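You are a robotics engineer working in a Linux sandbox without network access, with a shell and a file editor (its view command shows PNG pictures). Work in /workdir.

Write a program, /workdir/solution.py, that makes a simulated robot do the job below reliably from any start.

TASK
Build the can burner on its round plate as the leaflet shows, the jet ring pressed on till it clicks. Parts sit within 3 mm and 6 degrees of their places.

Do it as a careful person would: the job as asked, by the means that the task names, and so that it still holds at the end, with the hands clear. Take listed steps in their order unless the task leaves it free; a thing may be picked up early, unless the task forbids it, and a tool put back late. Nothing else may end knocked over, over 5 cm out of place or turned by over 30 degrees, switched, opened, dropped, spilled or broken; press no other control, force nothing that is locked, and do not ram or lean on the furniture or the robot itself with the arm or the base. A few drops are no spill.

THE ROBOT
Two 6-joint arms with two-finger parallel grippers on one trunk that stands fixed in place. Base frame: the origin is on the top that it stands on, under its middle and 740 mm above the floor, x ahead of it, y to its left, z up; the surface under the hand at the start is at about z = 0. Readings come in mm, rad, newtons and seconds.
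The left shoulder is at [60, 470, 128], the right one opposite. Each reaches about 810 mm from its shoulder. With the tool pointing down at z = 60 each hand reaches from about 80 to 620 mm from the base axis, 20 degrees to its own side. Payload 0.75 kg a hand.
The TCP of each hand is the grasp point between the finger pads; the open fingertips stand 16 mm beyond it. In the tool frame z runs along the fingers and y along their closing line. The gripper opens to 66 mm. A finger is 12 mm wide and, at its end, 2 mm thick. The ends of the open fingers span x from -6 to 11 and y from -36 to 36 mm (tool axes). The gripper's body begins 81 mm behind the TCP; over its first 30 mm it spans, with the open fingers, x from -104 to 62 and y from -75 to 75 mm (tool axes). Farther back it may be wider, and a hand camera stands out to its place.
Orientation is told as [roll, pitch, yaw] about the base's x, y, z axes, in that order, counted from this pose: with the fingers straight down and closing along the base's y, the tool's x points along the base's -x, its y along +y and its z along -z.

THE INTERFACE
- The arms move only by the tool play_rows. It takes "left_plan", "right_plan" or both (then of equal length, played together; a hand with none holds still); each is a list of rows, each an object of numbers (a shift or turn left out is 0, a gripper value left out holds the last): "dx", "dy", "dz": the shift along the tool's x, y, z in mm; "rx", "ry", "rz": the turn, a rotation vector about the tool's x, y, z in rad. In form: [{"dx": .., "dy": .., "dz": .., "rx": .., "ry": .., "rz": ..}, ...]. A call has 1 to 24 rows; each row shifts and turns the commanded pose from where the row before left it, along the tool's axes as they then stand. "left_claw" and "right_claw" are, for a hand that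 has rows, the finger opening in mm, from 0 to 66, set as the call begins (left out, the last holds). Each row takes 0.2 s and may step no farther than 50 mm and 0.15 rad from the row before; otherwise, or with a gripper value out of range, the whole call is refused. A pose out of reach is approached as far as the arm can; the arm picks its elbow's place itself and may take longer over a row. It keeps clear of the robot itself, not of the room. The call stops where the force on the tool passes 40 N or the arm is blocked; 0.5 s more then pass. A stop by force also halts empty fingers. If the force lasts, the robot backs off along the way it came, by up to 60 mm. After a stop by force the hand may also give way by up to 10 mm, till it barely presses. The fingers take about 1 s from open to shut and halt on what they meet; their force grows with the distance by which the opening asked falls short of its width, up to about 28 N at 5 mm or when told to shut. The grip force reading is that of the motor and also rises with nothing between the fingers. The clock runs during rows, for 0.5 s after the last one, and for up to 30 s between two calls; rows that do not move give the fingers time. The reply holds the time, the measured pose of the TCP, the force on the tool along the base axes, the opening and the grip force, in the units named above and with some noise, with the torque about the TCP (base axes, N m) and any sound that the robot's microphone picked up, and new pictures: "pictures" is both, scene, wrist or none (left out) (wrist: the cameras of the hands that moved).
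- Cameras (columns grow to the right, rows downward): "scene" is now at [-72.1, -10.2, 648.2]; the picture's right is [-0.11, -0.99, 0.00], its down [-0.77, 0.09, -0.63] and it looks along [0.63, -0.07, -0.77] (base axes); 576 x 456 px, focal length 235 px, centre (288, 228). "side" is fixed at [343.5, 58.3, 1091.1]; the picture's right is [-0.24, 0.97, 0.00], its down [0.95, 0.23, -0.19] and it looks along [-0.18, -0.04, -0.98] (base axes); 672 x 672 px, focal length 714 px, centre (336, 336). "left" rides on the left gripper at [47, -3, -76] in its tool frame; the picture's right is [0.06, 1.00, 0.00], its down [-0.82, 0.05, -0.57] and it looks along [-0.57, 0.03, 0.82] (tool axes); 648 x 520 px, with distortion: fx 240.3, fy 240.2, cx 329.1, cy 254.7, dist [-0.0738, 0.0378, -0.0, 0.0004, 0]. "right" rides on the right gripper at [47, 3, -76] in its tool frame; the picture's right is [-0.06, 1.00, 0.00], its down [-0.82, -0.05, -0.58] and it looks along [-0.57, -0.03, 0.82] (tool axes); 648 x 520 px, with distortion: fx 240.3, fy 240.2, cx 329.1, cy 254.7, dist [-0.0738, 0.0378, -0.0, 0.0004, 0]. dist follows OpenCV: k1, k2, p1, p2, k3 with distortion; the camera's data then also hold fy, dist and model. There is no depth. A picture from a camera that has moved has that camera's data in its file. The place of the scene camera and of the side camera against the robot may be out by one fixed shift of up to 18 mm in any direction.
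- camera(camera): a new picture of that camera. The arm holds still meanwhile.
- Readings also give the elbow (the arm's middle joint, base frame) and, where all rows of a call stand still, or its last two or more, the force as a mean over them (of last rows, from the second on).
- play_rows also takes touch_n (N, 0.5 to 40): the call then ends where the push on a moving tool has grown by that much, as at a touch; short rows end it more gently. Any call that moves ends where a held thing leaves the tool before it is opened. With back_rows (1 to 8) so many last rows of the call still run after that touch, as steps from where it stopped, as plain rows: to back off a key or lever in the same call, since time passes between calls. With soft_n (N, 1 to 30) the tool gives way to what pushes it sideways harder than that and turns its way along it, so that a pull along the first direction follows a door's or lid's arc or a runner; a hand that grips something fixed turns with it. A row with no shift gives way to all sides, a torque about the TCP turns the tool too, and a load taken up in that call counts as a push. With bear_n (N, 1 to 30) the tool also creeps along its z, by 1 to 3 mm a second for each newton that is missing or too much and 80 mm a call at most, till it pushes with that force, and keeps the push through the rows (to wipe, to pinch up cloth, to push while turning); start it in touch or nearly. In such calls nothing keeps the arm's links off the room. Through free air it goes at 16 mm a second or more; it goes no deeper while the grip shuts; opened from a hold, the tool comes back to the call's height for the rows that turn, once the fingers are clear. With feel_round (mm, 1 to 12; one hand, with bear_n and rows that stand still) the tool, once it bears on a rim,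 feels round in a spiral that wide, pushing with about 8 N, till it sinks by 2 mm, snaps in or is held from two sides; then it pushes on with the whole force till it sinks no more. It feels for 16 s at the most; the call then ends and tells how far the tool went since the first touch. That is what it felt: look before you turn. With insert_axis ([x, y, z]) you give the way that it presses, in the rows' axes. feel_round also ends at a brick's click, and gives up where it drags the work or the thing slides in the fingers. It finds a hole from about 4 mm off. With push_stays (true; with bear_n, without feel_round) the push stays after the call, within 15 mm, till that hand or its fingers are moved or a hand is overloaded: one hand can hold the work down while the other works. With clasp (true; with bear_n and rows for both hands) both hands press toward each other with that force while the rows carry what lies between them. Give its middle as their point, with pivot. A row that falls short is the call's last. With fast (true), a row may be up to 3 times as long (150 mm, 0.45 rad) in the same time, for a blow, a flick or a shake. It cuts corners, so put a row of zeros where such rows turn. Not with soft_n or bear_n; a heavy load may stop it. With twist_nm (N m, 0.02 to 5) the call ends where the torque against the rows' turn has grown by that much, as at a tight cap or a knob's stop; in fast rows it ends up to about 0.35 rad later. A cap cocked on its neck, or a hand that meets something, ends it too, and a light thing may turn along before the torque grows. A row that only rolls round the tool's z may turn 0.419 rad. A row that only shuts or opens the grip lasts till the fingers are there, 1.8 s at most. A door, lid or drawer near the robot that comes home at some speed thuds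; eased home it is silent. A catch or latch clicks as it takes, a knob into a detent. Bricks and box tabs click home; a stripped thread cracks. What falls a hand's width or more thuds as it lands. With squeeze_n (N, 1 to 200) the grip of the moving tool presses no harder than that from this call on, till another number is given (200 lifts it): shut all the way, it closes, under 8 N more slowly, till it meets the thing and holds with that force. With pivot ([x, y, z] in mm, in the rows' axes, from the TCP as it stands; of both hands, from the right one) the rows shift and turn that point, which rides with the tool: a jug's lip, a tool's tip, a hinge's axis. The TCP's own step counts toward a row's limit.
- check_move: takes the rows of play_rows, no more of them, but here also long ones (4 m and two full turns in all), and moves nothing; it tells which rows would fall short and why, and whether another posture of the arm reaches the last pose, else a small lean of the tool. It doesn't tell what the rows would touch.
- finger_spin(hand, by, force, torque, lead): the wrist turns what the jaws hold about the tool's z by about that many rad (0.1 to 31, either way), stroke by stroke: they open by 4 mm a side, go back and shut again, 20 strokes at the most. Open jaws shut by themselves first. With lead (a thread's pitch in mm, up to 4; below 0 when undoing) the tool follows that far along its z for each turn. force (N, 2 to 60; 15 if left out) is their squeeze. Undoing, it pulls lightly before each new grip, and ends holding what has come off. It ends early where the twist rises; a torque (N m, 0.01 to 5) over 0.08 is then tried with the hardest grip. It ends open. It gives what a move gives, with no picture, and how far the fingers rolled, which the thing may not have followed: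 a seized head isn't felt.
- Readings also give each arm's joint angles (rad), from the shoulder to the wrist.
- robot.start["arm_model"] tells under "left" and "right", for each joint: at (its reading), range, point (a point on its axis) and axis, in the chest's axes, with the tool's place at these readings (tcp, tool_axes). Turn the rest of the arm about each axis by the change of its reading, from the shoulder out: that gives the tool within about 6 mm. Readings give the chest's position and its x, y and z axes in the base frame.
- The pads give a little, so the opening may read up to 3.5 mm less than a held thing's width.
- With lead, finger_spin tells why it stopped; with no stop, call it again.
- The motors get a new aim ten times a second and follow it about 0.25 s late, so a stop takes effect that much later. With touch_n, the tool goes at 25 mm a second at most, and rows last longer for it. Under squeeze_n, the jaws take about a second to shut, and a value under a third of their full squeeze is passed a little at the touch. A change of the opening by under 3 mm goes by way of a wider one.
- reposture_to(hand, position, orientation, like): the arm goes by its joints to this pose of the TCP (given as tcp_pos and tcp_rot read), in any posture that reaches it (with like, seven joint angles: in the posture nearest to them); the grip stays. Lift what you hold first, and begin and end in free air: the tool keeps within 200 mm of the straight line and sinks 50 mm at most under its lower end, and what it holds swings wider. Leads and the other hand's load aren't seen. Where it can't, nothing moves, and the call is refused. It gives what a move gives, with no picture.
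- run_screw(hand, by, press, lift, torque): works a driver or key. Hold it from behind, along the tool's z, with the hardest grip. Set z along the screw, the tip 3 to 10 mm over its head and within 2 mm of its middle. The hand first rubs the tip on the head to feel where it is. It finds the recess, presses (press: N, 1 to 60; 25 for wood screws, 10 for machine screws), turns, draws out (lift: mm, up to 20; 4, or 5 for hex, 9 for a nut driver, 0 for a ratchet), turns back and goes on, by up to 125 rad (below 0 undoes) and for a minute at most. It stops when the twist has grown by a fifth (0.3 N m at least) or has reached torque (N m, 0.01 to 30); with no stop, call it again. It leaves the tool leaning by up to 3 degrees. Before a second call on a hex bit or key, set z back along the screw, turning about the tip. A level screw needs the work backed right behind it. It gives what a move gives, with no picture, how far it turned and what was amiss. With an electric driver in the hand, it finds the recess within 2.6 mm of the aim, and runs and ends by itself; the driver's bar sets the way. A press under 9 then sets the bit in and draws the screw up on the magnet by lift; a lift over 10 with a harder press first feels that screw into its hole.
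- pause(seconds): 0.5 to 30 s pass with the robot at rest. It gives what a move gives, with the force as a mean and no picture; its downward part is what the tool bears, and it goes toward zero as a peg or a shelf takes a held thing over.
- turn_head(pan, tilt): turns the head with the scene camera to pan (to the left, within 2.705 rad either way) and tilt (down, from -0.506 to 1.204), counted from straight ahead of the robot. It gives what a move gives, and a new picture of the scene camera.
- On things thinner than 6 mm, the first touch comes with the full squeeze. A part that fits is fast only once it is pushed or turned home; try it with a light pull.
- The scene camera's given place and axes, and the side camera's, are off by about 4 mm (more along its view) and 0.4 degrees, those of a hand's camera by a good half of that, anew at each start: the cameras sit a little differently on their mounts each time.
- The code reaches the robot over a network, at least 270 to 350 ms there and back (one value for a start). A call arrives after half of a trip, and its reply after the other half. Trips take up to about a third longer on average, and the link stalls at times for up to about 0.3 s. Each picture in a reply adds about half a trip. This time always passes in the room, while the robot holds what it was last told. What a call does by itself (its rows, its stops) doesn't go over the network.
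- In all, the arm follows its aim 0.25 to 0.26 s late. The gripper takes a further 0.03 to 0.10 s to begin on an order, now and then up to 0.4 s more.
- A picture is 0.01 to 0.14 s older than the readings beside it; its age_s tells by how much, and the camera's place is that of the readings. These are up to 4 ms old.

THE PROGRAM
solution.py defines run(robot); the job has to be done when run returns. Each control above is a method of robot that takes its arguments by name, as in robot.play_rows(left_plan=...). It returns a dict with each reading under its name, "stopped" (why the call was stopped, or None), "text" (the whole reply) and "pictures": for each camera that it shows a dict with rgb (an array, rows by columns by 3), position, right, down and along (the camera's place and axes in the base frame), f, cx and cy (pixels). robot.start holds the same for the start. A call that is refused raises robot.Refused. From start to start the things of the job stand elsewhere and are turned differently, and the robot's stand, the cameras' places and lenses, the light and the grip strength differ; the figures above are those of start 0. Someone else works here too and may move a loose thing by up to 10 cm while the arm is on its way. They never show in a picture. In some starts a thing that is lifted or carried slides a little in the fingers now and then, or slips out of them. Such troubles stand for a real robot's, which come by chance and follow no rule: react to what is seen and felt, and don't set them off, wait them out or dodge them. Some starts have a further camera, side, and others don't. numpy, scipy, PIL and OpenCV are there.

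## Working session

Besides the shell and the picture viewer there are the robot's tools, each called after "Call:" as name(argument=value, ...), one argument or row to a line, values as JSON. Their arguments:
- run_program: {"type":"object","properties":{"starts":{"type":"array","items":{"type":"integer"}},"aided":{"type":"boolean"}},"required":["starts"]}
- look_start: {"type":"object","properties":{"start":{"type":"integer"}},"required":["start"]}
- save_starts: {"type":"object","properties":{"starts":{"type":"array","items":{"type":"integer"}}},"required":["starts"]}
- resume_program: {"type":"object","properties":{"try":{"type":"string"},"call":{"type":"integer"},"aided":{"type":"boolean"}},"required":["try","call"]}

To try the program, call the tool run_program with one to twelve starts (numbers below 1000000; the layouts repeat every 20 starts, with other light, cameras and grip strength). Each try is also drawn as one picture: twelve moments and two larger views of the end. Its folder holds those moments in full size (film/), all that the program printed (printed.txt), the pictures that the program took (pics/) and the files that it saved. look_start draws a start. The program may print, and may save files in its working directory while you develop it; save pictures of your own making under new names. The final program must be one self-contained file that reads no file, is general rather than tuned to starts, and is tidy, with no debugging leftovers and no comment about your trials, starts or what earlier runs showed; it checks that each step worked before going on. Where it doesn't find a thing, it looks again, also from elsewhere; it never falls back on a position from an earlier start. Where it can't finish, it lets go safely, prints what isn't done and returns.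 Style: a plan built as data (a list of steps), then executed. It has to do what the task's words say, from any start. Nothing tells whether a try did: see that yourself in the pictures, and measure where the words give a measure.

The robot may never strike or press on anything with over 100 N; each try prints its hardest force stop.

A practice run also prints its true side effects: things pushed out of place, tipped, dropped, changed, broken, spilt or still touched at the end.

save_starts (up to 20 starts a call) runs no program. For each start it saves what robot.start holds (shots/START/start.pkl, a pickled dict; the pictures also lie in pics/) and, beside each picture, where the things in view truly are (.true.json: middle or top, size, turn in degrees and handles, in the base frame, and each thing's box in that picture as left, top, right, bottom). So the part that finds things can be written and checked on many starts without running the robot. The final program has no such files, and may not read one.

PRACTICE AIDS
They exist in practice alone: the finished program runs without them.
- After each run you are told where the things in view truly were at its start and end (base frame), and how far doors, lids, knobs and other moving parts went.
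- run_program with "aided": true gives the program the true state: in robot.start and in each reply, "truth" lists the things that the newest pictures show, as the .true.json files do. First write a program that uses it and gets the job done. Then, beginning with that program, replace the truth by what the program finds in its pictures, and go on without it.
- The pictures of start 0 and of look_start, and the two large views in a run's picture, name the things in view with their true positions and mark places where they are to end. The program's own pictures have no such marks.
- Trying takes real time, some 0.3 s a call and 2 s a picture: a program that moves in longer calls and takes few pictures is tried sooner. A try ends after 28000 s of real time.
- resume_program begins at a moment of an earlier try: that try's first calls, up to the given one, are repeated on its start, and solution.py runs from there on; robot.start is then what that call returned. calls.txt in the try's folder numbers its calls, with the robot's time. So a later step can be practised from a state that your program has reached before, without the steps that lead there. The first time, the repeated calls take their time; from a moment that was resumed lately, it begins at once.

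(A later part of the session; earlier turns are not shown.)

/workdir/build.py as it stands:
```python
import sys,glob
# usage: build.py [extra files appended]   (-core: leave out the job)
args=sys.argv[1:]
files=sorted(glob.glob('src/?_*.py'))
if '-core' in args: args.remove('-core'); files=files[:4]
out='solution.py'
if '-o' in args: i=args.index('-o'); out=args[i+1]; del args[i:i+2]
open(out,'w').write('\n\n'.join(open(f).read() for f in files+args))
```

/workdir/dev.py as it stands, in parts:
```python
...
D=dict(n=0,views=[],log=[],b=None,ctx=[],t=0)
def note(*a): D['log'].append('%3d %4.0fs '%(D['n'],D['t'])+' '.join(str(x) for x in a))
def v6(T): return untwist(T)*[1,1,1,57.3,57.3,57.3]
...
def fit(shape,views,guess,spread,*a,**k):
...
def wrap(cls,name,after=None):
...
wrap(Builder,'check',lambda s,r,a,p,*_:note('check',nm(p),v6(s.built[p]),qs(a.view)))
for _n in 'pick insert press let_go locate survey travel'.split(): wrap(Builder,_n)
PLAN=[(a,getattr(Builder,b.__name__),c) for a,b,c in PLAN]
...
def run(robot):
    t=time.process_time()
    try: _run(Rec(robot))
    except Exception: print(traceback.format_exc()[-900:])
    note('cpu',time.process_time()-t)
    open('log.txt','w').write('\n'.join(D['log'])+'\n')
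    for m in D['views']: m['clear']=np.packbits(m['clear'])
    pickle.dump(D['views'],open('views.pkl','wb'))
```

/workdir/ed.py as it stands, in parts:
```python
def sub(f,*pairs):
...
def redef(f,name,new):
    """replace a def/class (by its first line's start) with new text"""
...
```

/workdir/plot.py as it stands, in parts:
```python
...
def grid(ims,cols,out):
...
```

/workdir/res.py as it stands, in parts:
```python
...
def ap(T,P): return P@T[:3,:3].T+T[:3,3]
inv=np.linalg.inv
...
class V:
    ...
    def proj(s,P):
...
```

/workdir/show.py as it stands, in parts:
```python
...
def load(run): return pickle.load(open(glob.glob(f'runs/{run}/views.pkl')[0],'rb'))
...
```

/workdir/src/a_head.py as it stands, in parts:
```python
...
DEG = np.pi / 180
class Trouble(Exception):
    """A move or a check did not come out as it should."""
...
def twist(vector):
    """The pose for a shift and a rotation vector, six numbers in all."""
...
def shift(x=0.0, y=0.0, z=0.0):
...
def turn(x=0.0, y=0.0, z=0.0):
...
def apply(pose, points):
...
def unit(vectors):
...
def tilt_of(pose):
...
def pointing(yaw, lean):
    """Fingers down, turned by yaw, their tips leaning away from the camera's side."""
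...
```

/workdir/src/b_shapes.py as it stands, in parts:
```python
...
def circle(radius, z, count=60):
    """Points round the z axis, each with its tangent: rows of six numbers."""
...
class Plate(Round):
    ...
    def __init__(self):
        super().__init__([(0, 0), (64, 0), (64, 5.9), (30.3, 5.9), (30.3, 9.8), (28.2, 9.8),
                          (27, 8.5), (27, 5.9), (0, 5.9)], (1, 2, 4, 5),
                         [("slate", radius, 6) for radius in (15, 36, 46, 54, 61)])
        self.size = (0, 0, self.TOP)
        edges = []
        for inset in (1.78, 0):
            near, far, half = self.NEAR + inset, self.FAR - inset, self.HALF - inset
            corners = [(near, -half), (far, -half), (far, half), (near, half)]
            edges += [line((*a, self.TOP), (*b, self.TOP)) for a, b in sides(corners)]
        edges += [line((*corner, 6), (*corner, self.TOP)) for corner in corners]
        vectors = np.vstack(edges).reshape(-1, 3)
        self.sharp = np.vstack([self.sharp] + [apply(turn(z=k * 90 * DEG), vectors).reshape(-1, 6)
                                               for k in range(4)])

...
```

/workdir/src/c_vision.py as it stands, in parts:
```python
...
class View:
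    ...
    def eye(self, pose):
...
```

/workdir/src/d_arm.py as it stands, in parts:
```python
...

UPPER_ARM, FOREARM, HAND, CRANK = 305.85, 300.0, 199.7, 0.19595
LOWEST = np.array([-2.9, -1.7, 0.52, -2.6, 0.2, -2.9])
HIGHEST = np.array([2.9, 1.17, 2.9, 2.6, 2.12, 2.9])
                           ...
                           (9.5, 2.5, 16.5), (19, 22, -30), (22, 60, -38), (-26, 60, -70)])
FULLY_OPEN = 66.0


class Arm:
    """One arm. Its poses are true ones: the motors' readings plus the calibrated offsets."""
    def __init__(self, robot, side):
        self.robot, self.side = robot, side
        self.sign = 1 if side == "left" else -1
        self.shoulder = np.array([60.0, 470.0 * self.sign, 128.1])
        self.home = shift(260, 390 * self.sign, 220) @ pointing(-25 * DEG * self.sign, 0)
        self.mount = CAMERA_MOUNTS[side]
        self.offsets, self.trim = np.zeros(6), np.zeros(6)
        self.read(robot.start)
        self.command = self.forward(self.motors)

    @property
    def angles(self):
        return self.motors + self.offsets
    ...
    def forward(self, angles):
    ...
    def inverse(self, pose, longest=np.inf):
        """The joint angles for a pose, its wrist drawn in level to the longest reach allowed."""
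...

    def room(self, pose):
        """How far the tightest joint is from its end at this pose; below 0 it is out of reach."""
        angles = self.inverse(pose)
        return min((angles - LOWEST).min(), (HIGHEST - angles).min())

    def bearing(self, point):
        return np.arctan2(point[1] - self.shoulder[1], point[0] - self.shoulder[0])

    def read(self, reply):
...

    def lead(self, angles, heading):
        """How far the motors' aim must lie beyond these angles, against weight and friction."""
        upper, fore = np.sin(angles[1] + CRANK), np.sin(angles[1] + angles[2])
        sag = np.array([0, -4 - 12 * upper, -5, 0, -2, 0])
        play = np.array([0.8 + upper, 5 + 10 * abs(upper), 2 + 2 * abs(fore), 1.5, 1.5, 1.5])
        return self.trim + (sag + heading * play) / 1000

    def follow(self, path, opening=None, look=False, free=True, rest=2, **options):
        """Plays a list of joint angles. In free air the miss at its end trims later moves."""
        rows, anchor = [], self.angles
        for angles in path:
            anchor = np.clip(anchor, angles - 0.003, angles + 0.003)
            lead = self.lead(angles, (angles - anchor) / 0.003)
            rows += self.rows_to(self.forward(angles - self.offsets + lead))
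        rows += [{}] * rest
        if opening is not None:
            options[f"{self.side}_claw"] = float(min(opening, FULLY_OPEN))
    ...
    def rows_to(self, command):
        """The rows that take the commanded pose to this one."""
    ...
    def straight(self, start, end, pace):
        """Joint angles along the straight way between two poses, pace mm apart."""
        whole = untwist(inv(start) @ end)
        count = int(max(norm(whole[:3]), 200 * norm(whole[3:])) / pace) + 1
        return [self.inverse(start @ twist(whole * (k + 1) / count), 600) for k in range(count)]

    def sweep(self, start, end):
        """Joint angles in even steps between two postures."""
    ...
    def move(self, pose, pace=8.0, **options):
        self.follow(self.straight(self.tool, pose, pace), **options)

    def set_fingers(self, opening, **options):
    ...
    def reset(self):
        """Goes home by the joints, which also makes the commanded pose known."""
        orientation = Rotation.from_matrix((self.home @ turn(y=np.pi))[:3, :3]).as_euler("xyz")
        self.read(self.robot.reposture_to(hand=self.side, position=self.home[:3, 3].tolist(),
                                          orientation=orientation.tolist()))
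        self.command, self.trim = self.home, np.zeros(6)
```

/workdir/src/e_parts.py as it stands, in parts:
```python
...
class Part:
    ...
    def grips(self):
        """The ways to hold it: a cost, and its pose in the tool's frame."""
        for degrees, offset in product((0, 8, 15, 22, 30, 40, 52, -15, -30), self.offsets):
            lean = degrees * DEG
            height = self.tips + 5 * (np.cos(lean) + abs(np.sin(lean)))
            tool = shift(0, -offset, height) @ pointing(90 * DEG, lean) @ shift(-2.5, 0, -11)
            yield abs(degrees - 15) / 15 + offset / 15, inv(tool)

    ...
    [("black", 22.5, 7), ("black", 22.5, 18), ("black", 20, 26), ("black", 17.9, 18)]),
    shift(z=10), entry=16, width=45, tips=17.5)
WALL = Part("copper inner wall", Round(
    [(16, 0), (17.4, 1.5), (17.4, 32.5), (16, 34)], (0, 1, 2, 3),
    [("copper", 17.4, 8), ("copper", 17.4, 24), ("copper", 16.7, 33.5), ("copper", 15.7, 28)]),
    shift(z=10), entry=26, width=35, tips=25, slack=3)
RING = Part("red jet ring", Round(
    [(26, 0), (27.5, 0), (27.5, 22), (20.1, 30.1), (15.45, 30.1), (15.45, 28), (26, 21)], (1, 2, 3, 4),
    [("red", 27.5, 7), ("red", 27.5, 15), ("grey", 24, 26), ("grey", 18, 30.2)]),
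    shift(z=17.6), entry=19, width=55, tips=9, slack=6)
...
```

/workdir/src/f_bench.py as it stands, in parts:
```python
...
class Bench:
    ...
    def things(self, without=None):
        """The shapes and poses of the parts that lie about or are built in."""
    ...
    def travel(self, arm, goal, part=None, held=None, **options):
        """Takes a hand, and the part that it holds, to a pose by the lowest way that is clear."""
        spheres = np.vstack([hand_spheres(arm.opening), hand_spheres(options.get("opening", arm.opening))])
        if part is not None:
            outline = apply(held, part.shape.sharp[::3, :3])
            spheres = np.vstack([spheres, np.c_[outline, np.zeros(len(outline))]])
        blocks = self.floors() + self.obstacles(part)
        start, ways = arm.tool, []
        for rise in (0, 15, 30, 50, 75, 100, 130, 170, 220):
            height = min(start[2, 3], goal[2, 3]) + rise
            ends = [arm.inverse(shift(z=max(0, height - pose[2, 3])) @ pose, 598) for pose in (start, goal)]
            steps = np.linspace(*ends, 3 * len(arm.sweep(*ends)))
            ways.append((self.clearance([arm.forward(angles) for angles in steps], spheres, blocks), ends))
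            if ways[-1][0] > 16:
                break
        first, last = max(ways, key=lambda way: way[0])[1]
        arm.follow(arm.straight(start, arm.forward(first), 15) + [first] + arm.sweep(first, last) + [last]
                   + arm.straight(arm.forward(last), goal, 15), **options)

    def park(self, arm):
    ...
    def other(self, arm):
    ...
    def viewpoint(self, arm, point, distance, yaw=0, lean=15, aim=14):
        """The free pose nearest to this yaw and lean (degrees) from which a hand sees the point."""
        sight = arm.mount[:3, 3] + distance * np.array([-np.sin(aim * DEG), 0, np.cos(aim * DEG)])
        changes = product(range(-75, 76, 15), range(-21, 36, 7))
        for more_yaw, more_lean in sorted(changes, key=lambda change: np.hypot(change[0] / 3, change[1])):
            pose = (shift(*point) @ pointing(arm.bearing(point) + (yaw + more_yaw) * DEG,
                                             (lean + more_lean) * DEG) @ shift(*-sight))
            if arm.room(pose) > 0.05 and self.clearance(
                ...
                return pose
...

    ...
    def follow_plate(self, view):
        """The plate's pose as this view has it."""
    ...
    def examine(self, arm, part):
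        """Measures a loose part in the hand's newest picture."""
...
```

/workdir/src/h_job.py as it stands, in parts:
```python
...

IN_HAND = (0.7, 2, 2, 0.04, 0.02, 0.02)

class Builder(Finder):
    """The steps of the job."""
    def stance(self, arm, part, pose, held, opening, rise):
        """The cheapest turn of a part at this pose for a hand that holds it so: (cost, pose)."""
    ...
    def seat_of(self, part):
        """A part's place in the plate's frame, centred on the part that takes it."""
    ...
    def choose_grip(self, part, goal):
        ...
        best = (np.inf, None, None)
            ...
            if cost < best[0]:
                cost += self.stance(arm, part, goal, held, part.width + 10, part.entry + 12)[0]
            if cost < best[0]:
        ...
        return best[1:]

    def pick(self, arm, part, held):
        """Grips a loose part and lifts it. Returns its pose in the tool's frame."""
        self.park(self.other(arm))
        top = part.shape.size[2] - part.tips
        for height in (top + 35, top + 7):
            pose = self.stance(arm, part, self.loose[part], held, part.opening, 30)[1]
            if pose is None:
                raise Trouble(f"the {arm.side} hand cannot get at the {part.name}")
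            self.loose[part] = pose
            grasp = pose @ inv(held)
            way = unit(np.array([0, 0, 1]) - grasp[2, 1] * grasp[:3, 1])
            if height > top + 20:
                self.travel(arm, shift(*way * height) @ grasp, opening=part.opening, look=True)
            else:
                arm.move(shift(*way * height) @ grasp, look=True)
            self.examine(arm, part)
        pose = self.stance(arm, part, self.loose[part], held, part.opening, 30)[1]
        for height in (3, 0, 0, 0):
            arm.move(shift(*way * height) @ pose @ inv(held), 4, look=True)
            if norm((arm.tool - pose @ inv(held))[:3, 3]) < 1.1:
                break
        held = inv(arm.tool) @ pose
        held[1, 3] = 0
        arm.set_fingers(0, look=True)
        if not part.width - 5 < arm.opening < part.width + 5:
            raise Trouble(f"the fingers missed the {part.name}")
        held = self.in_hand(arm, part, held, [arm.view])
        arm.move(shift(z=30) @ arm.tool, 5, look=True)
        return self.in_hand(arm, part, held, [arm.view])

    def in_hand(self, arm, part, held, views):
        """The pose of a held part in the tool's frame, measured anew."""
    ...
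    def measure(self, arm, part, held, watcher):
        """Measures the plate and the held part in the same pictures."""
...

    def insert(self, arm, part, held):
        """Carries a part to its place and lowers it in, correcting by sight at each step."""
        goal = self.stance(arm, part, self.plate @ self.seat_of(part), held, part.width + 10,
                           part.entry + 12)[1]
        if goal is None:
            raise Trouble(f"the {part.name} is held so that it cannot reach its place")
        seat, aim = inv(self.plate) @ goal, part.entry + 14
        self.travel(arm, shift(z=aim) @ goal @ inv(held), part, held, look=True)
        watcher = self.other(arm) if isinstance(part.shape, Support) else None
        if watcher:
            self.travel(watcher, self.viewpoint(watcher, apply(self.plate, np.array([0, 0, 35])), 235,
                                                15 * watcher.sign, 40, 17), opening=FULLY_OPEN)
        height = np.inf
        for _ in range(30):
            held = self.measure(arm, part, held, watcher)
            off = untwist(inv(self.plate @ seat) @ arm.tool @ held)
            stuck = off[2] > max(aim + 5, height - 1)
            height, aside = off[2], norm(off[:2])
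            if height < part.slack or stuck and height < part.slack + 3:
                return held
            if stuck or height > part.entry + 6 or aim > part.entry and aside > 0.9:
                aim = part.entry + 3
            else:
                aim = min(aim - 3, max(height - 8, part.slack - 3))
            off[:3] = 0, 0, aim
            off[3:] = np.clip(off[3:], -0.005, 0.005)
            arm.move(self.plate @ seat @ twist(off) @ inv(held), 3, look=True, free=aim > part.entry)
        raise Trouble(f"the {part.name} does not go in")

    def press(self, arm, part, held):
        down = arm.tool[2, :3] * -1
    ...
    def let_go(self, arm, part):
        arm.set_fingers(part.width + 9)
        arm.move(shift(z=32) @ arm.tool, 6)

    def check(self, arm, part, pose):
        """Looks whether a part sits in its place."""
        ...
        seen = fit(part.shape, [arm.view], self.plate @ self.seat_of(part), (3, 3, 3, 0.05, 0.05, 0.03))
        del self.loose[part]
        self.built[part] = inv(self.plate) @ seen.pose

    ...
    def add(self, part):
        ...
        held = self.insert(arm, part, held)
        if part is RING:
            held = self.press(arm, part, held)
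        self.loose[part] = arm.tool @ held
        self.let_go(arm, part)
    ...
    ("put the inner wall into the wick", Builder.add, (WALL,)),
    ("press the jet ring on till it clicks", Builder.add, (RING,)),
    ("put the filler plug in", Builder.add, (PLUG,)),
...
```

View /workdir/v/a.png

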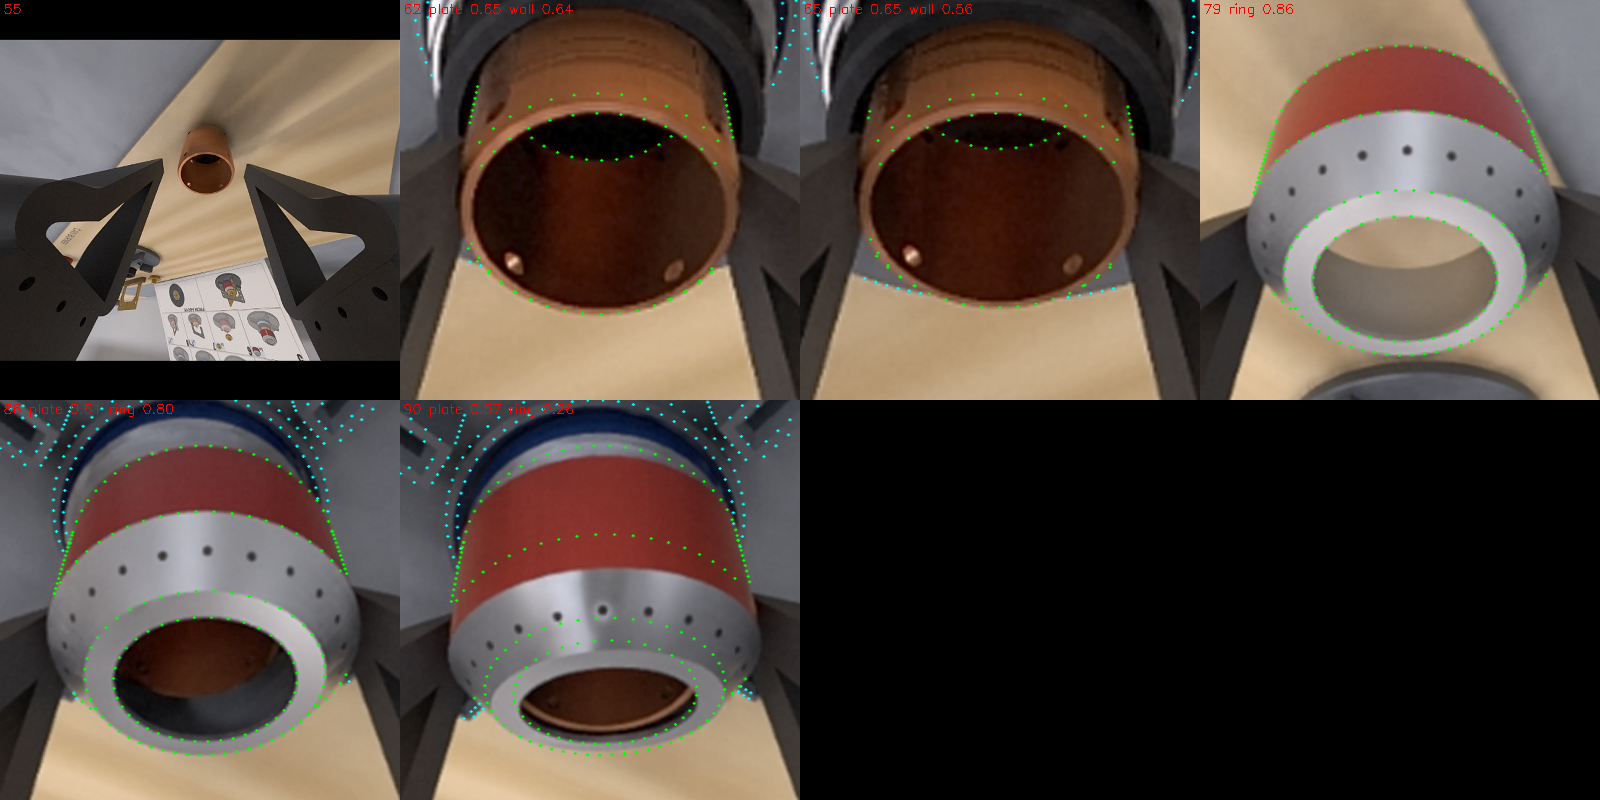

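View /workdir/runs/011_start9/film.png

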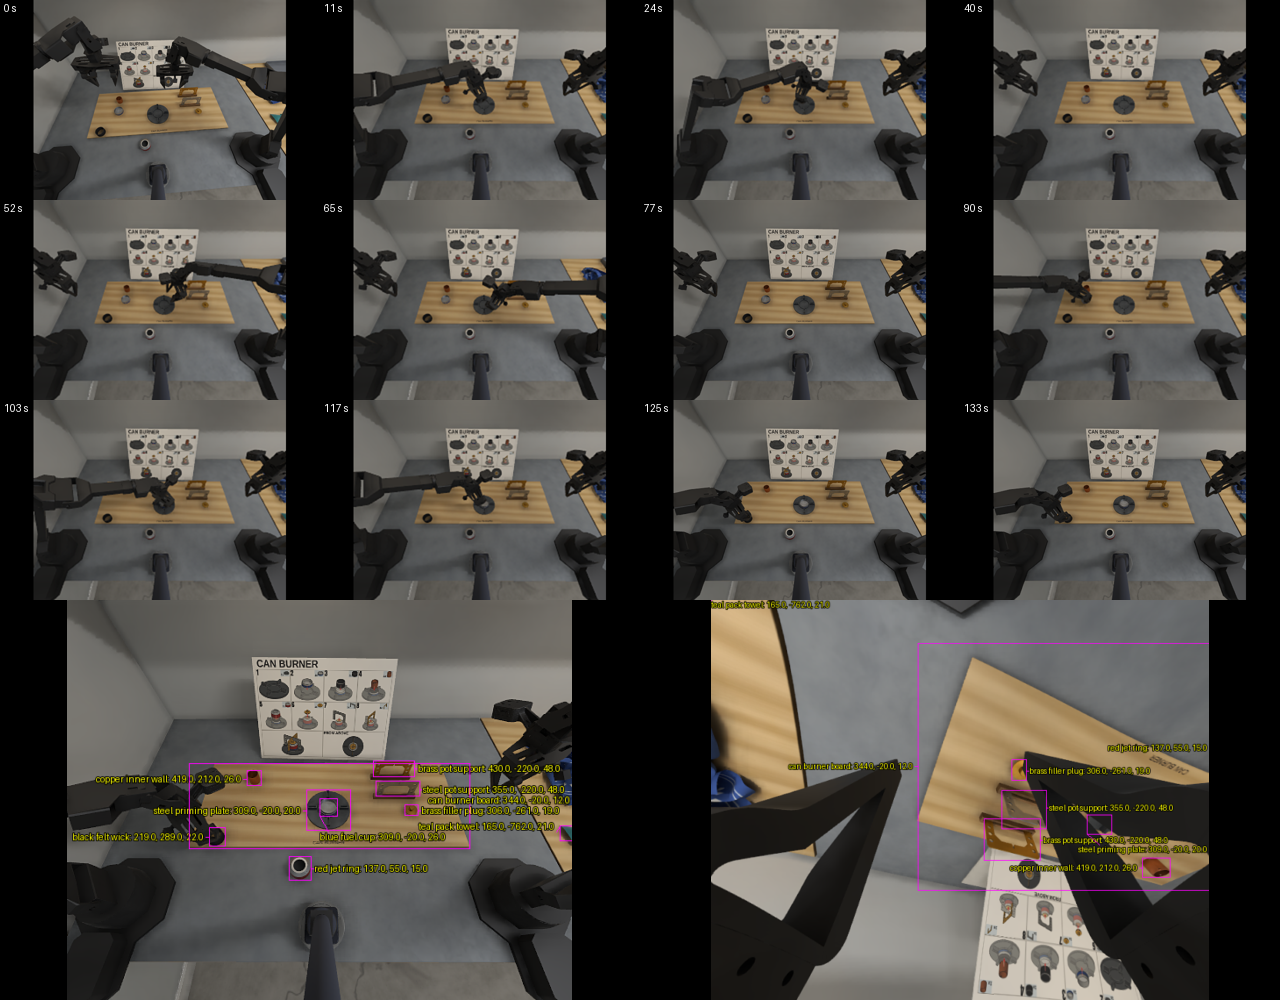

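```bash
cd /workdir && python3 - <<'E'
from ed import *
redef('d','lead','''
    def lead(self, angles, heading):
        """How far the motors' aim must lie beyond these angles, against weight and friction."""
        out = np.sin(angles[1] + CRANK)
        sag = np.array([0, -4 - 12 * out, -6, 0, -1, 0])
        play = np.array([1.2 + 1.2 * out, 5 + 10 * abs(out), 2, 1.5, 2, 1.5])
        return self.trim + (sag + heading * play) / 1000

    def correction(self, angles):
        """The turns of base, shoulder and wrist that bring the focus to where these angles put it."""
        joints = np.eye(6)[[0, 1, 4]]
        here = apply(self.tool, self.focus)
        slopes = [(apply(self.forward(self.angles + 1e-4 * joint), self.focus) - here) * 1e4 for joint in joints]
        miss = apply(self.forward(angles), self.focus) - here
        return np.linalg.lstsq(np.transpose(slopes), miss, rcond=0.05)[0] @ joints
''')
redef('d','follow','''
    def follow(self, path, opening=None, look=False, learn=FREE, rest=2, **options):
        """Plays a list of joint angles. A share (learn) of the miss at its end trims later moves."""
        rows = []
        for angles in path:
            self.anchor = np.clip(self.anchor, angles - 0.004, angles + 0.004)
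            heading = (angles - self.anchor) / 0.004
            if abs(path[-1][0] - self.angles[0]) < 0.015:
                heading[0] = np.clip(self.correction(path[-1])[0] / 0.002, -1, 1)
            rows += self.rows_to(self.forward(angles - self.offsets + self.lead(angles, heading)))
            self.aim = angles
        rows += [{}] * rest
        if opening is not None:
            options[f"{self.side}_claw"] = float(min(opening, FULLY_OPEN))
        while rows:
            options[f"{self.side}_plan"], rows = rows[:24], rows[24:]
            if look and not rows:
                options["pictures"] = "wrist"
            self.read(self.robot.play_rows(**options))
            if self.reply["stopped"] or "out of reach" in self.reply["text"]:
                self.command, self.aim = self.forward(self.motors), self.angles
                raise Trouble(f"the {self.side} arm stopped: {self.reply['stopped'] or 'out of reach'}")
        if len(path):
            self.trim[0] /= 2
            self.trim += np.clip(self.correction(self.aim), -0.02, 0.02) * learn
''')
sub('d','FULLY_OPEN = 66.0','FULLY_OPEN = 66.0\nFREE, TOUCHING = (0.4, 0.7, 0, 0, 0.6, 0), (0.3, 0, 0, 0, 0.4, 0)',
'        self.command = self.forward(self.motors)\n','        self.command = self.forward(self.motors)\n        self.aim = self.anchor = self.angles\n        self.focus = np.zeros(3)\n',
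'self.follow(self.straight(self.tool, pose, pace), **options)','self.follow(self.straight(self.forward(self.aim), pose, pace), **options)',
'self.command, self.trim = self.home, np.zeros(6)','self.command, self.aim, self.trim = self.home, self.angles, np.zeros(6)',
'shift(260, 390 * self.sign, 220) @ pointing(-25','shift(285, 400 * self.sign, 220) @ pointing(-20')
E
cat > t1.py <<'E'
np.set_printoptions(precision=2,suppress=True,linewidth=200)
def run(robot):
    L,R=Arm(robot,'left'),Arm(robot,'right')
    for A in L,R: A.reset()
    E={}
    for A,c,dy,z0 in (R,(300,30),0,70),(R,(250,-20),-20,70),(R,(300,30),-60,110),(L,(210,80),0,70),(L,(300,-20),20,70):
        P=pointing(A.bearing(c)+dy*DEG,20*DEG)
        for step,pace in (5,1.01),(5,2.6),(5,5.1),(8,2.1),(8,4.1):
            A.follow(A.sweep(A.aim,A.inverse(shift(*c,z0+60)@P)+[.1*A.sign,0,.1,0,0,0]))
            A.follow(A.sweep(A.aim,A.inverse(shift(*c,z0+30)@P)),look=True)
            e=[]
            for k in range(7):
                T=shift(*c,z0+30-k*step)@P
                if k: A.move(T,pace,look=True)
                e.append(turn(z=-A.bearing(c))[:3,:3]@(A.tool-T)[:3,3])
            E.setdefault((step,pace),[]).append(e)
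        A.follow(A.sweep(A.aim,A.inverse(A.home)))
    for k,e in E.items():
        e=np.array(e);r=np.sqrt((e**2).mean(0)).T;print(k,'rad',r[0],'tan',r[1],'z',r[2])
E
python3 build.py -core t1.py
python3 - <<'E'
from res import *
ims=[]
for s in (9,10,7,4):
    d=pickle.load(open(f'shots/{s}/start.pkl','rb'))
    for cam in 'scene','side':
        if cam not in d['pictures']: ims.append(np.zeros((10,10,3),np.uint8));continue
        v=V(d['pictures'][cam])
        y,x=np.meshgrid(np.arange(900,-900,-2.),np.arange(900,-300,-2.))
        uv=v.proj(ap(inv(v.T),np.stack([x,y,0*x],-1))).astype(np.float32)
        im=cv2.remap(v.rgb[...,::-1].copy(),uv[...,0],uv[...,1],cv2.INTER_LINEAR)
        for a in range(-800,801,100):
            for b in range(-200,801,100): cv2.circle(im,((900-a)//2,(900-b)//2),1+2*(a%500==0 and b%500==0),(0,0,255),-1)
        if cam=='scene': ims.append(im)
grid([i for i in ims if i.shape[0]>10],2,'v/a.png')
E
```

```text
(no output)
```

Call:
run_program(
  starts=[1,3],
)

```text
start 1: the program ran to its end; ended at 433 s after 207 calls; force stops 0; side effects: none; picture: runs/012_start1/film.png
truly, at the start (base frame, mm): blue fuel cup middle [385.0, -42.0, 18.0], turned 84.0 degrees; black felt wick middle [339.0, 301.0, 22.0], turned -51.0 degrees; copper inner wall middle [213.0, 198.0, 26.0], turned 108.0 degrees; brass filler plug middle [156.0, 10.0, 19.0], turned 16.0 degrees; steel pot support middle [305.0, -170.0, 48.0], turned -90.0 degrees; brass pot support middle [380.0, -170.0, 48.0], turned -90.0 degrees; red jet ring middle [207.0, -233.0, 24.0], turned -112.0 degrees; can burner board middle [294.0, 30.0, 12.0], turned -90.0 degrees; steel priming plate middle [259.0, 30.0, 20.0], turned -90.0 degrees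; can burner leaflet middle [566.0, 35.0, 133.0], turned -89.0 degrees
truly, at the end (base frame, mm): blue fuel cup middle [385.0, -42.0, 18.0], turned 83.0 degrees; black felt wick middle [339.0, 301.0, 22.0], turned -51.0 degrees; copper inner wall middle [213.0, 198.0, 26.0], turned 108.0 degrees; brass filler plug middle [156.0, 10.0, 19.0], turned 16.0 degrees; steel pot support middle [304.0, -170.0, 48.0], turned -90.0 degrees; brass pot support middle [380.0, -170.0, 48.0], turned -90.0 degrees; red jet ring middle [207.0, -233.0, 24.0], turned -112.0 degrees; blue bandana middle [420.0, -718.0, 25.0], its own corners [[476.0, -678.0, 38.0], [563.0, -693.0, 8.0], [307.0, -696.0, 91.0], [291.0, -755.0, 0.0]], 21% lying open; teal pack towel middle [115.0, -712.0, 21.0], its own corners [[211.0, -631.0, 1.0], [186.0, -705.0, 1.0], [75.0, -814.0, 18.0], [132.0, -641.0, 7.0]], 22% lying open; steel priming plate middle [259.0, 30.0, 20.0], turned -90.0 degrees; can burner board middle [294.0, 30.0, 12.0], turned -90.0 degrees
(5, 1.01) rad [1.57 2.01 1.09 0.75 0.42 0.55 0.43] tan [2.06 0.88 0.13 0.65 0.25 0.32 0.37] z [4.91 3.54 2.9  1.49 1.11 2.15 0.94]
(5, 2.6) rad [1.74 1.79 1.71 0.89 0.47 0.83 0.42] tan [1.98 1.25 0.55 0.42 0.7  0.51 0.35] z [3.2  5.93 3.7  1.09 2.36 2.83 1.32]
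(5, 5.1) rad [0.9  2.1  0.77 1.14 0.47 0.4  0.36] tan [2.33 1.28 0.29 0.21 0.46 0.53 0.51] z [1.17 3.95 2.67 1.99 2.18 1.35 0.56]
(8, 2.1) rad [2.33 1.78 0.82 1.15 0.61 0.68 0.74] tan [1.82 1.15 0.68 0.4  0.15 0.21 0.15] z [1.41 3.75 1.08 2.37 0.83 1.17 0.57]
(8, 4.1) rad [1.72 2.22 0.95 0.39 0.6  0.46 0.28] tan [2.32 0.93 0.47 0.64 0.51 0.41 0.38] z [1.62 2.7  2.97 0.85 0.69 0.8  0.66]

start 3: the program ran to its end; ended at 431 s after 207 calls; force stops 0; side effects: none; picture: runs/012_start3/film.png
truly, at the start (base frame, mm): blue fuel cup middle [150.0, 141.0, 9.0], turned 158.0 degrees; black felt wick middle [370.0, 279.0, 22.0], turned 89.0 degrees; copper inner wall middle [341.0, 348.0, 26.0], turned 104.0 degrees; brass filler plug middle [180.0, -110.0, 14.0], turned 51.0 degrees; steel pot support middle [355.0, -170.0, 48.0], turned -90.0 degrees; brass pot support middle [430.0, -170.0, 48.0], turned -90.0 degrees; red jet ring middle [160.0, 35.0, 15.0], turned -71.0 degrees; steel priming plate middle [309.0, 30.0, 20.0], turned -90.0 degrees; can burner board middle [344.0, 30.0, 12.0], turned -90.0 degrees; can burner leaflet middle [610.0, -46.0, 133.0], turned -89.0 degrees
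truly, at the end (base frame, mm): blue fuel cup middle [150.0, 141.0, 9.0], turned 158.0 degrees; black felt wick middle [370.0, 279.0, 22.0], turned 89.0 degrees; copper inner wall middle [341.0, 348.0, 26.0], turned 104.0 degrees; brass filler plug middle [180.0, -110.0, 14.0], turned 51.0 degrees; steel pot support middle [355.0, -170.0, 48.0], turned -90.0 degrees; brass pot support middle [430.0, -170.0, 48.0], turned -90.0 degrees; red jet ring middle [160.0, 35.0, 15.0], turned -71.0 degrees; teal pack towel middle [165.0, -712.0, 21.0], its own corners [[262.0, -631.0, 1.0], [236.0, -705.0, 1.0], [125.0, -814.0, 18.0], [182.0, -641.0, 7.0]], 22% lying open; blue bandana middle [470.0, -718.0, 25.0], its own corners [[526.0, -678.0, 38.0], [614.0, -693.0, 8.0], [357.0, -696.0, 91.0], [341.0, -755.0, 0.0]], 21% lying open; steel priming plate middle [309.0, 30.0, 20.0], turned -90.0 degrees; can burner board middle [344.0, 30.0, 12.0], turned -90.0 degrees
(5, 1.01) rad [1.93 1.74 0.91 0.3  1.24 0.56 0.66] tan [2.29 0.89 0.81 0.41 0.46 0.28 0.36] z [2.39 2.27 2.48 2.08 2.19 1.38 1.75]
(5, 2.6) rad [2.   1.38 1.51 1.06 0.67 0.52 0.45] tan [2.68 0.63 0.3  0.53 0.62 0.46 0.39] z [1.23 3.45 2.19 1.22 1.14 2.26 2.58]
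(5, 5.1) rad [1.85 2.07 1.15 0.68 0.54 0.63 0.35] tan [1.9  1.04 0.77 0.77 0.7  0.56 0.56] z [1.39 3.92 3.67 2.84 1.29 2.19 0.77]
(8, 2.1) rad [1.08 2.33 0.77 0.55 0.54 0.47 0.8 ] tan [2.64 1.07 0.57 0.62 0.5  0.62 0.61] z [2.13 4.11 2.51 0.81 0.9  1.14 0.75]
(8, 4.1) rad [1.94 2.08 1.25 0.85 0.6  0.46 0.73] tan [2.18 0.77 0.53 0.37 0.27 0.43 0.48] z [0.82 3.99 1.75 1.18 1.   1.15 0.22]
```

View /workdir/v/a.png

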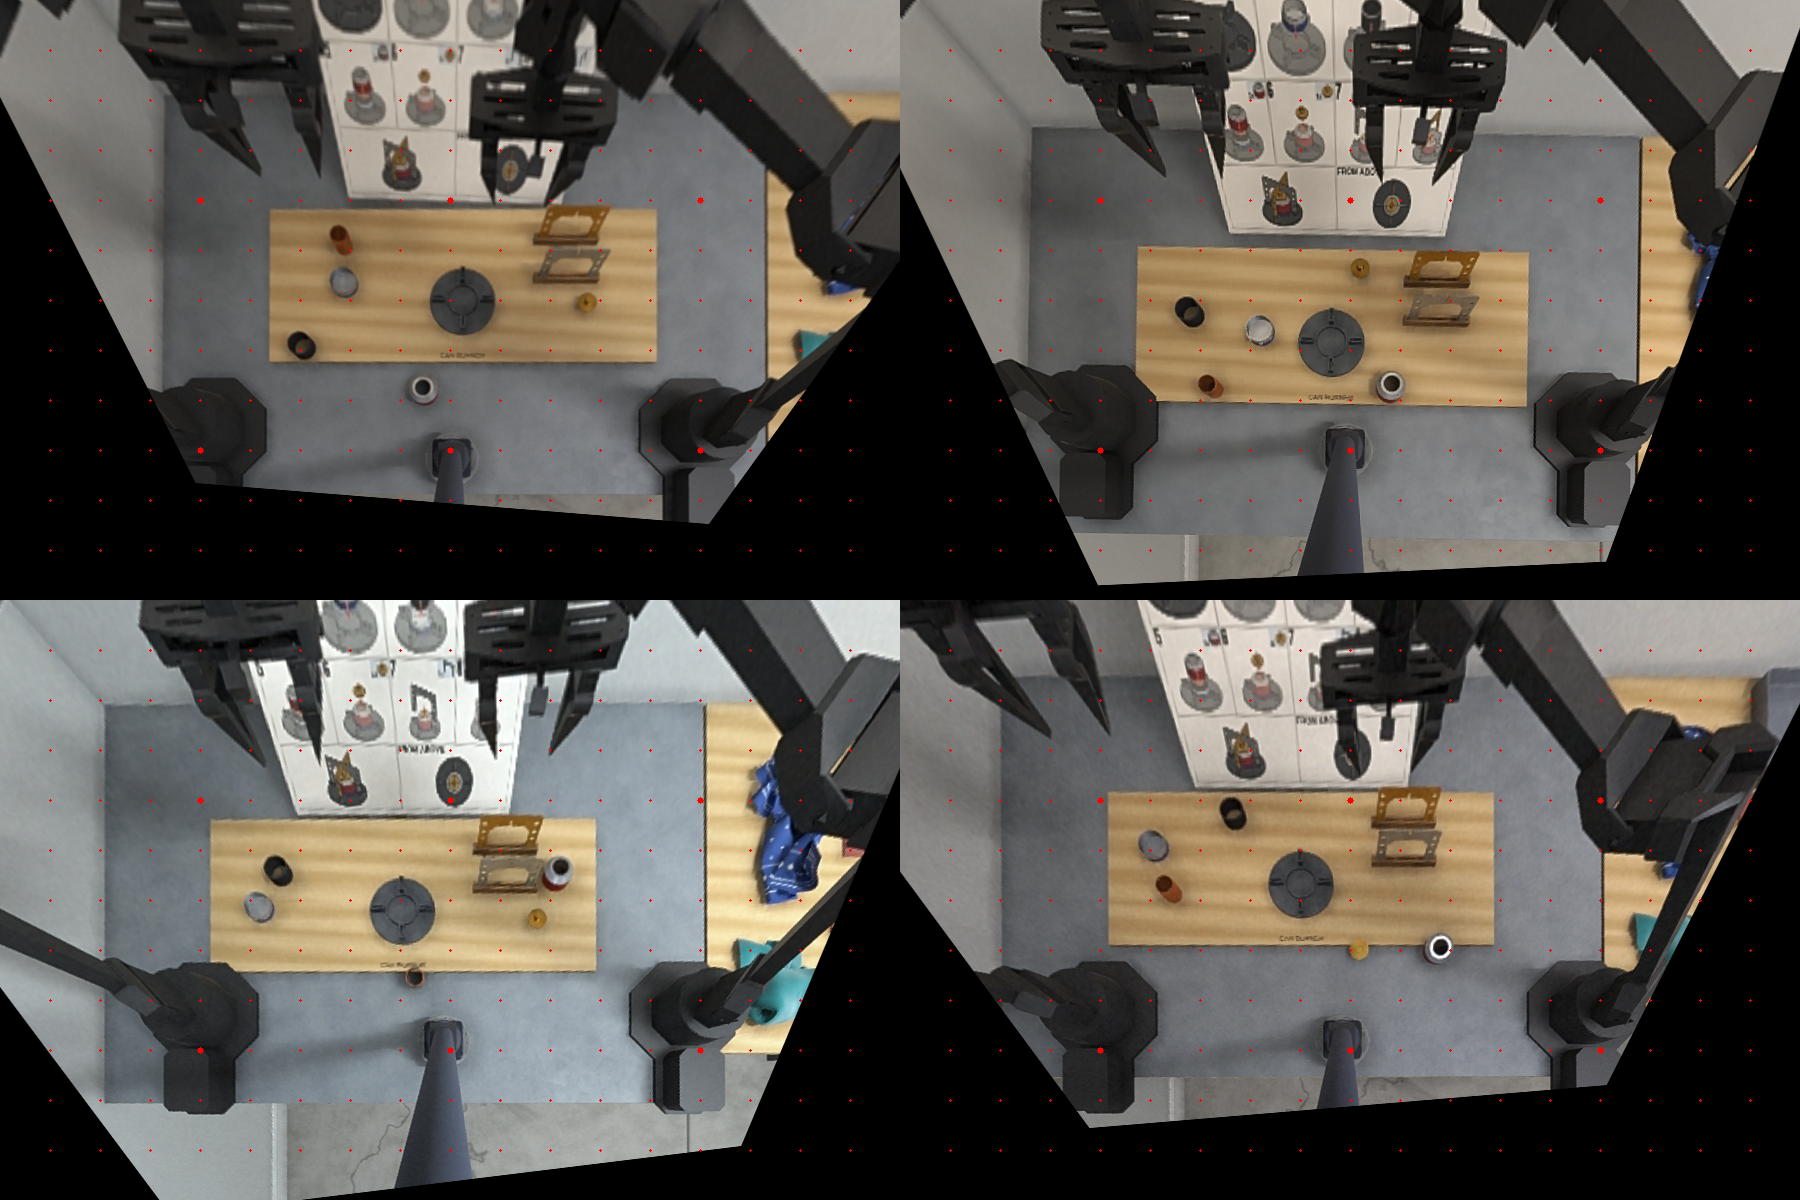

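```bash
cd /workdir && python3 - <<'E'
from ed import *
redef('d','inverse','''
    def inverse(self, pose):
        x, y, z = pose[:3, 3] - HAND * pose[:3, 2] - self.shoulder
        cosine = (x * x + y * y + z * z - UPPER_ARM ** 2 - FOREARM ** 2) / (2 * UPPER_ARM * FOREARM)
        fold = np.arccos(np.clip(cosine, -1, 1))
        lift = np.arctan2(np.hypot(x, y), z) - np.arctan2(np.sin(fold), UPPER_ARM / FOREARM + cosine)
        swing = np.arctan2(y, x)
        wrist = turn(y=-lift - fold) @ turn(z=-swing) @ pose
        return np.array([swing, lift - CRANK, fold + CRANK, np.arctan2(wrist[1, 2], wrist[0, 2]),
                         tilt_of(wrist), np.arctan2(wrist[2, 1], -wrist[2, 0])])

    def span(self, pose):
        """The wrist's level way from the shoulder, and the least and most length that it may have.

        The least keeps the elbow over the arm's own foot, clear of the wall on the left.
        """
        wrist = pose[:3, 3] - HAND * pose[:3, 2] - self.shoulder
        back = 30 / max(-unit(wrist[:2])[1], 0.55) if self.side == "left" else 150
        drop = np.sqrt(UPPER_ARM ** 2 - back ** 2) - wrist[2]
        least = np.sqrt(max(FOREARM ** 2 - drop ** 2, 0)) - back
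        return wrist[:2], max(least, 120), np.sqrt(LONGEST ** 2 - wrist[2] ** 2)

    def nearest(self, pose):
        """The joint angles for a pose, moved level into reach if need be."""
        way, least, most = self.span(pose)
        return self.inverse(shift(*unit(way) * np.clip(norm(way), least, most) - way) @ pose)
''')
redef('d','room','''
    def room(self, pose):
        """How far the tightest joint is from its end at this pose; below 0 it is out of reach."""
        angles = self.inverse(pose)
        way, least, _ = self.span(pose)
        return min((angles - LOWEST).min(), (HIGHEST - angles).min(), (norm(way) - least) / 60)
''')
redef('d','correction','''
    def levers(self):
        """How the focus moves with each joint, in mm per rad."""
        moved = [apply(self.forward(self.angles + 1e-4 * joint), self.focus) for joint in np.eye(6)]
        return (moved - apply(self.tool, self.focus)).T * 1e4

    def correction(self, angles):
        """The turns of base, shoulder and wrist that bring the focus to where these angles put it."""
        miss = apply(self.forward(angles), self.focus) - apply(self.tool, self.focus)
        return np.linalg.lstsq(self.levers() * (1, 1, 0, 0, 1, 0), miss, rcond=0.05)[0]
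''')
sub('d','UPPER_ARM, FOREARM, HAND, CRANK = 305.85, 300.0, 199.7, 0.19595','UPPER_ARM, FOREARM, HAND, LONGEST, CRANK = 305.85, 300.0, 199.7, 599.0, 0.19595\nGIVE = np.array([5, 5, 5, 20, 20, 20]) * 1e-6  # rad per N mm of torque',
'self.inverse(start @ twist(whole * (k + 1) / count), 600)','self.nearest(start @ twist(whole * (k + 1) / count))',
'learn=FREE, rest=2,','learn=0, push=0.0, rest=2,',
'''        rows = []
        for angles in path:''','''        rows = []
        for angles, force in zip(path, np.linspace(self.push, push, len(path) + 1)[1:]):''',
'''            rows += self.rows_to(self.forward(angles - self.offsets + self.lead(angles, heading)))
            self.aim = angles''','''            lead = self.lead(angles, heading) - force * GIVE * self.levers()[2]
            rows += self.rows_to(self.forward(angles - self.offsets + lead))
            self.aim, self.push = angles, force''',
'"""Plays a list of joint angles. A share (learn) of the miss at its end trims later moves."""','''"""Plays a list of joint angles, in the end pushing down with push newtons.

        A share (learn) of the miss at its end trims later moves.
        """''',
'self.focus = np.zeros(3)','self.focus, self.push = np.zeros(3), 0.0','shift(285, 400','shift(310, 400',
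'(0.4, 0.7, 0, 0, 0.6, 0), (0.3, 0, 0, 0, 0.4, 0)','(0.4, 0.6, 0, 0, 0.7, 0), (0.3, 0, 0, 0, 0.4, 0)')
sub('f','arm.inverse(shift(z=max(0, height - pose[2, 3])) @ pose, 598)','arm.nearest(shift(z=max(0, height - pose[2, 3])) @ pose)','start, ways = arm.tool, []','start, ways = arm.forward(arm.aim), []','range(-21, 36, 7)','range(-49, 36, 7)')
sub('e','shift(z=10), entry=16','shift(z=10.5), entry=15.5','shift(z=10), entry=26','shift(z=10.5), entry=26','(0, 8, 15, 22, 30, 40, 52, -15, -30)','(-30, -18, -8, 0, 8, 15, 22, 30, 40, 52)',
'[(16, 0), (17.4, 1.5), (17.4, 32.5), (16, 34)]','[(15.8, 0), (17.3, 0.3), (17.3, 33.7), (15.8, 34)]','slack=6','slack=4')
sub('b','(27, 8.5), (27, 5.9), (0, 5.9)]','(27, 8), (0, 8)]')
redef('h','pick','''
    def pick(self, arm, part, held):
        """Grips a loose part and lifts it. Returns its pose in the tool's frame."""
        self.park(self.other(arm))
        arm.focus = np.array([0, 0, 16.0])
        top = part.shape.size[2] - part.tips
        heights = [top + 35, *np.arange(STEP * np.ceil(top / STEP + 1), -1, -STEP)]
        for height in heights:
            pose = self.stance(arm, part, self.loose[part], held, part.opening, 30)[1]
            if pose is None:
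                raise Trouble(f"the {arm.side} hand cannot get at the {part.name}")
            self.loose[part] = pose
            grasp = pose @ inv(held)
            way = unit(np.array([0, 0, 1]) - grasp[2, 1] * grasp[:3, 1])
            if height == heights[0]:
                self.travel(arm, shift(*way * height) @ grasp, opening=part.opening, look=True)
            else:
                arm.move(shift(*way * height) @ grasp, 3.6, look=True, learn=FREE)
            self.examine(arm, part)
        held = inv(arm.tool) @ self.loose[part]
        held[1, 3] = 0
        arm.set_fingers(0, look=True)
        if not part.width - 5 < arm.opening < part.width + 5:
            raise Trouble(f"the fingers missed the {part.name}")
        held = self.in_hand(arm, part, held, [arm.view])
        arm.move(shift(z=30) @ arm.tool, 5, look=True)
        return self.in_hand(arm, part, held, [arm.view])
''')
redef('h','insert','''
    def insert(self, arm, part, held):
        """Carries a part to its place and lowers it in, correcting by sight at each step."""
        gate = part.entry + 2.5
        goal = self.stance(arm, part, self.plate @ self.seat_of(part), held, part.width + 10, gate + 2 * STEP)[1]
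        if goal is None:
            raise Trouble(f"the {part.name} is held so that it cannot reach its place")
        seat, aim = inv(self.plate) @ goal, gate + 3 * STEP
        self.travel(arm, shift(z=aim) @ goal @ inv(held), part, held, look=True)
        watcher = self.other(arm) if isinstance(part.shape, Support) else None
        if watcher:
            self.travel(watcher, self.viewpoint(watcher, apply(self.plate, np.array([0, 0, 35])), 235,
                                                15 * watcher.sign, 40, 17), opening=FULLY_OPEN)
        for _ in range(30):
            held = self.measure(arm, part, held, watcher)
            arm.focus = held[:3, 3]
            off = (inv(self.plate @ seat) @ arm.tool @ held)[:3, 3]
            height, aside, last = off[2], norm(off[:2]), aim
            if height < part.slack + (2.5 if arm.push else 0):
                return held
            behind = aim < part.entry and height > aim + 3.5 or aim == part.slack - 2
            if behind and arm.push or aim == gate and aside > 1.2:
                aim = gate + 2 * STEP
            elif not behind:
                aim = max(aim - STEP, part.slack - 2)
            learn = 0 if aim >= last else FREE if aim > part.entry else TOUCHING
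            arm.move(self.plate @ seat @ shift(z=aim) @ inv(held), 3.9, look=True, learn=learn,
                     push=4 * (aim == last))
        raise Trouble(f"the {part.name} does not go in")
''')
redef('h','press','''
    def press(self, part):
        arm = self.arms[0]
        self.park(self.other(arm))
        top = apply(self.plate @ self.built[part], np.array([0, 0, part.shape.size[2]]))
        arm.focus = np.array([3, 0, 16.0])
        hand = pointing(arm.bearing(top), 0) @ shift(*-arm.focus)
        self.travel(arm, shift(z=4 * STEP) @ shift(*top) @ hand, opening=33, look=True)
        for height, force in [(21, 0), (14, 0), (7, 0), (0, 0), (0, 5), (0, 10), (0, 15), (0, 20), (0, 25), (0, 30)]:
            arm.view.blockers = self.things()
            self.plate = self.follow_plate(arm.view)
            seen = fit(part.shape, [arm.view], self.plate @ self.built[part], (3, 3, 3, 0.05, 0.05, 0.03))
            note("press", v6(inv(self.plate) @ seen.pose), apply(inv(seen.pose) @ arm.tool, arm.focus), arm.reply["left_contact_force"], seen.quality)
            if not force:
                top = apply(seen.pose, np.array([0, 0, part.shape.size[2]]))
                arm.move(shift(z=height) @ shift(*top) @ hand, 3.6, look=True, learn=FREE if height else 0)
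            else:
                arm.follow([arm.aim] * 4, push=force, look=True)
        arm.follow([arm.aim] * 6)
        arm.move(shift(z=30) @ arm.tool, 5)
        self.check(arm, part, seen.pose)
''')
sub('h','''        if part is RING:
            held = self.press(arm, part, held)
''','','''    ("press the jet ring on till it clicks", Builder.add, (RING,)),''','''    ("set the jet ring on the cup", Builder.add, (RING,)),
    ("press the jet ring on till it clicks", Builder.press, (RING,)),''','del self.loose[part]','self.loose.pop(part, None)','IN_HAND =','STEP = 7.0\nIN_HAND =','part.entry + 12)[0]','part.entry + 17)[0]',
'''        arm.set_fingers(part.width + 9)''','''        if arm.push:
            arm.move(arm.tool)
        arm.set_fingers(part.width + 9)''')
sub('dev.py','for _n in','''D['arm']=[]
wrap(Arm,'follow',lambda s,r,*a:D['arm'].append(dict(n=D['n'],side=s.side,cmd=s.inverse(s.command),q=s.motors,aim=s.aim-s.offsets,trim=s.trim.copy(),push=s.push,F=s.reply.get(s.side+'_mean force',s.reply[s.side+'_contact_force']),M=s.reply[s.side+'_wrist_torque'],ctx=list(D['ctx']))))
for _n in''',"    pickle.dump(D['views']","    pickle.dump(D['arm'],open('arm.pkl','wb'))\n    pickle.dump(D['views']")
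E
python3 build.py dev.py
```

```text
(no output)
```

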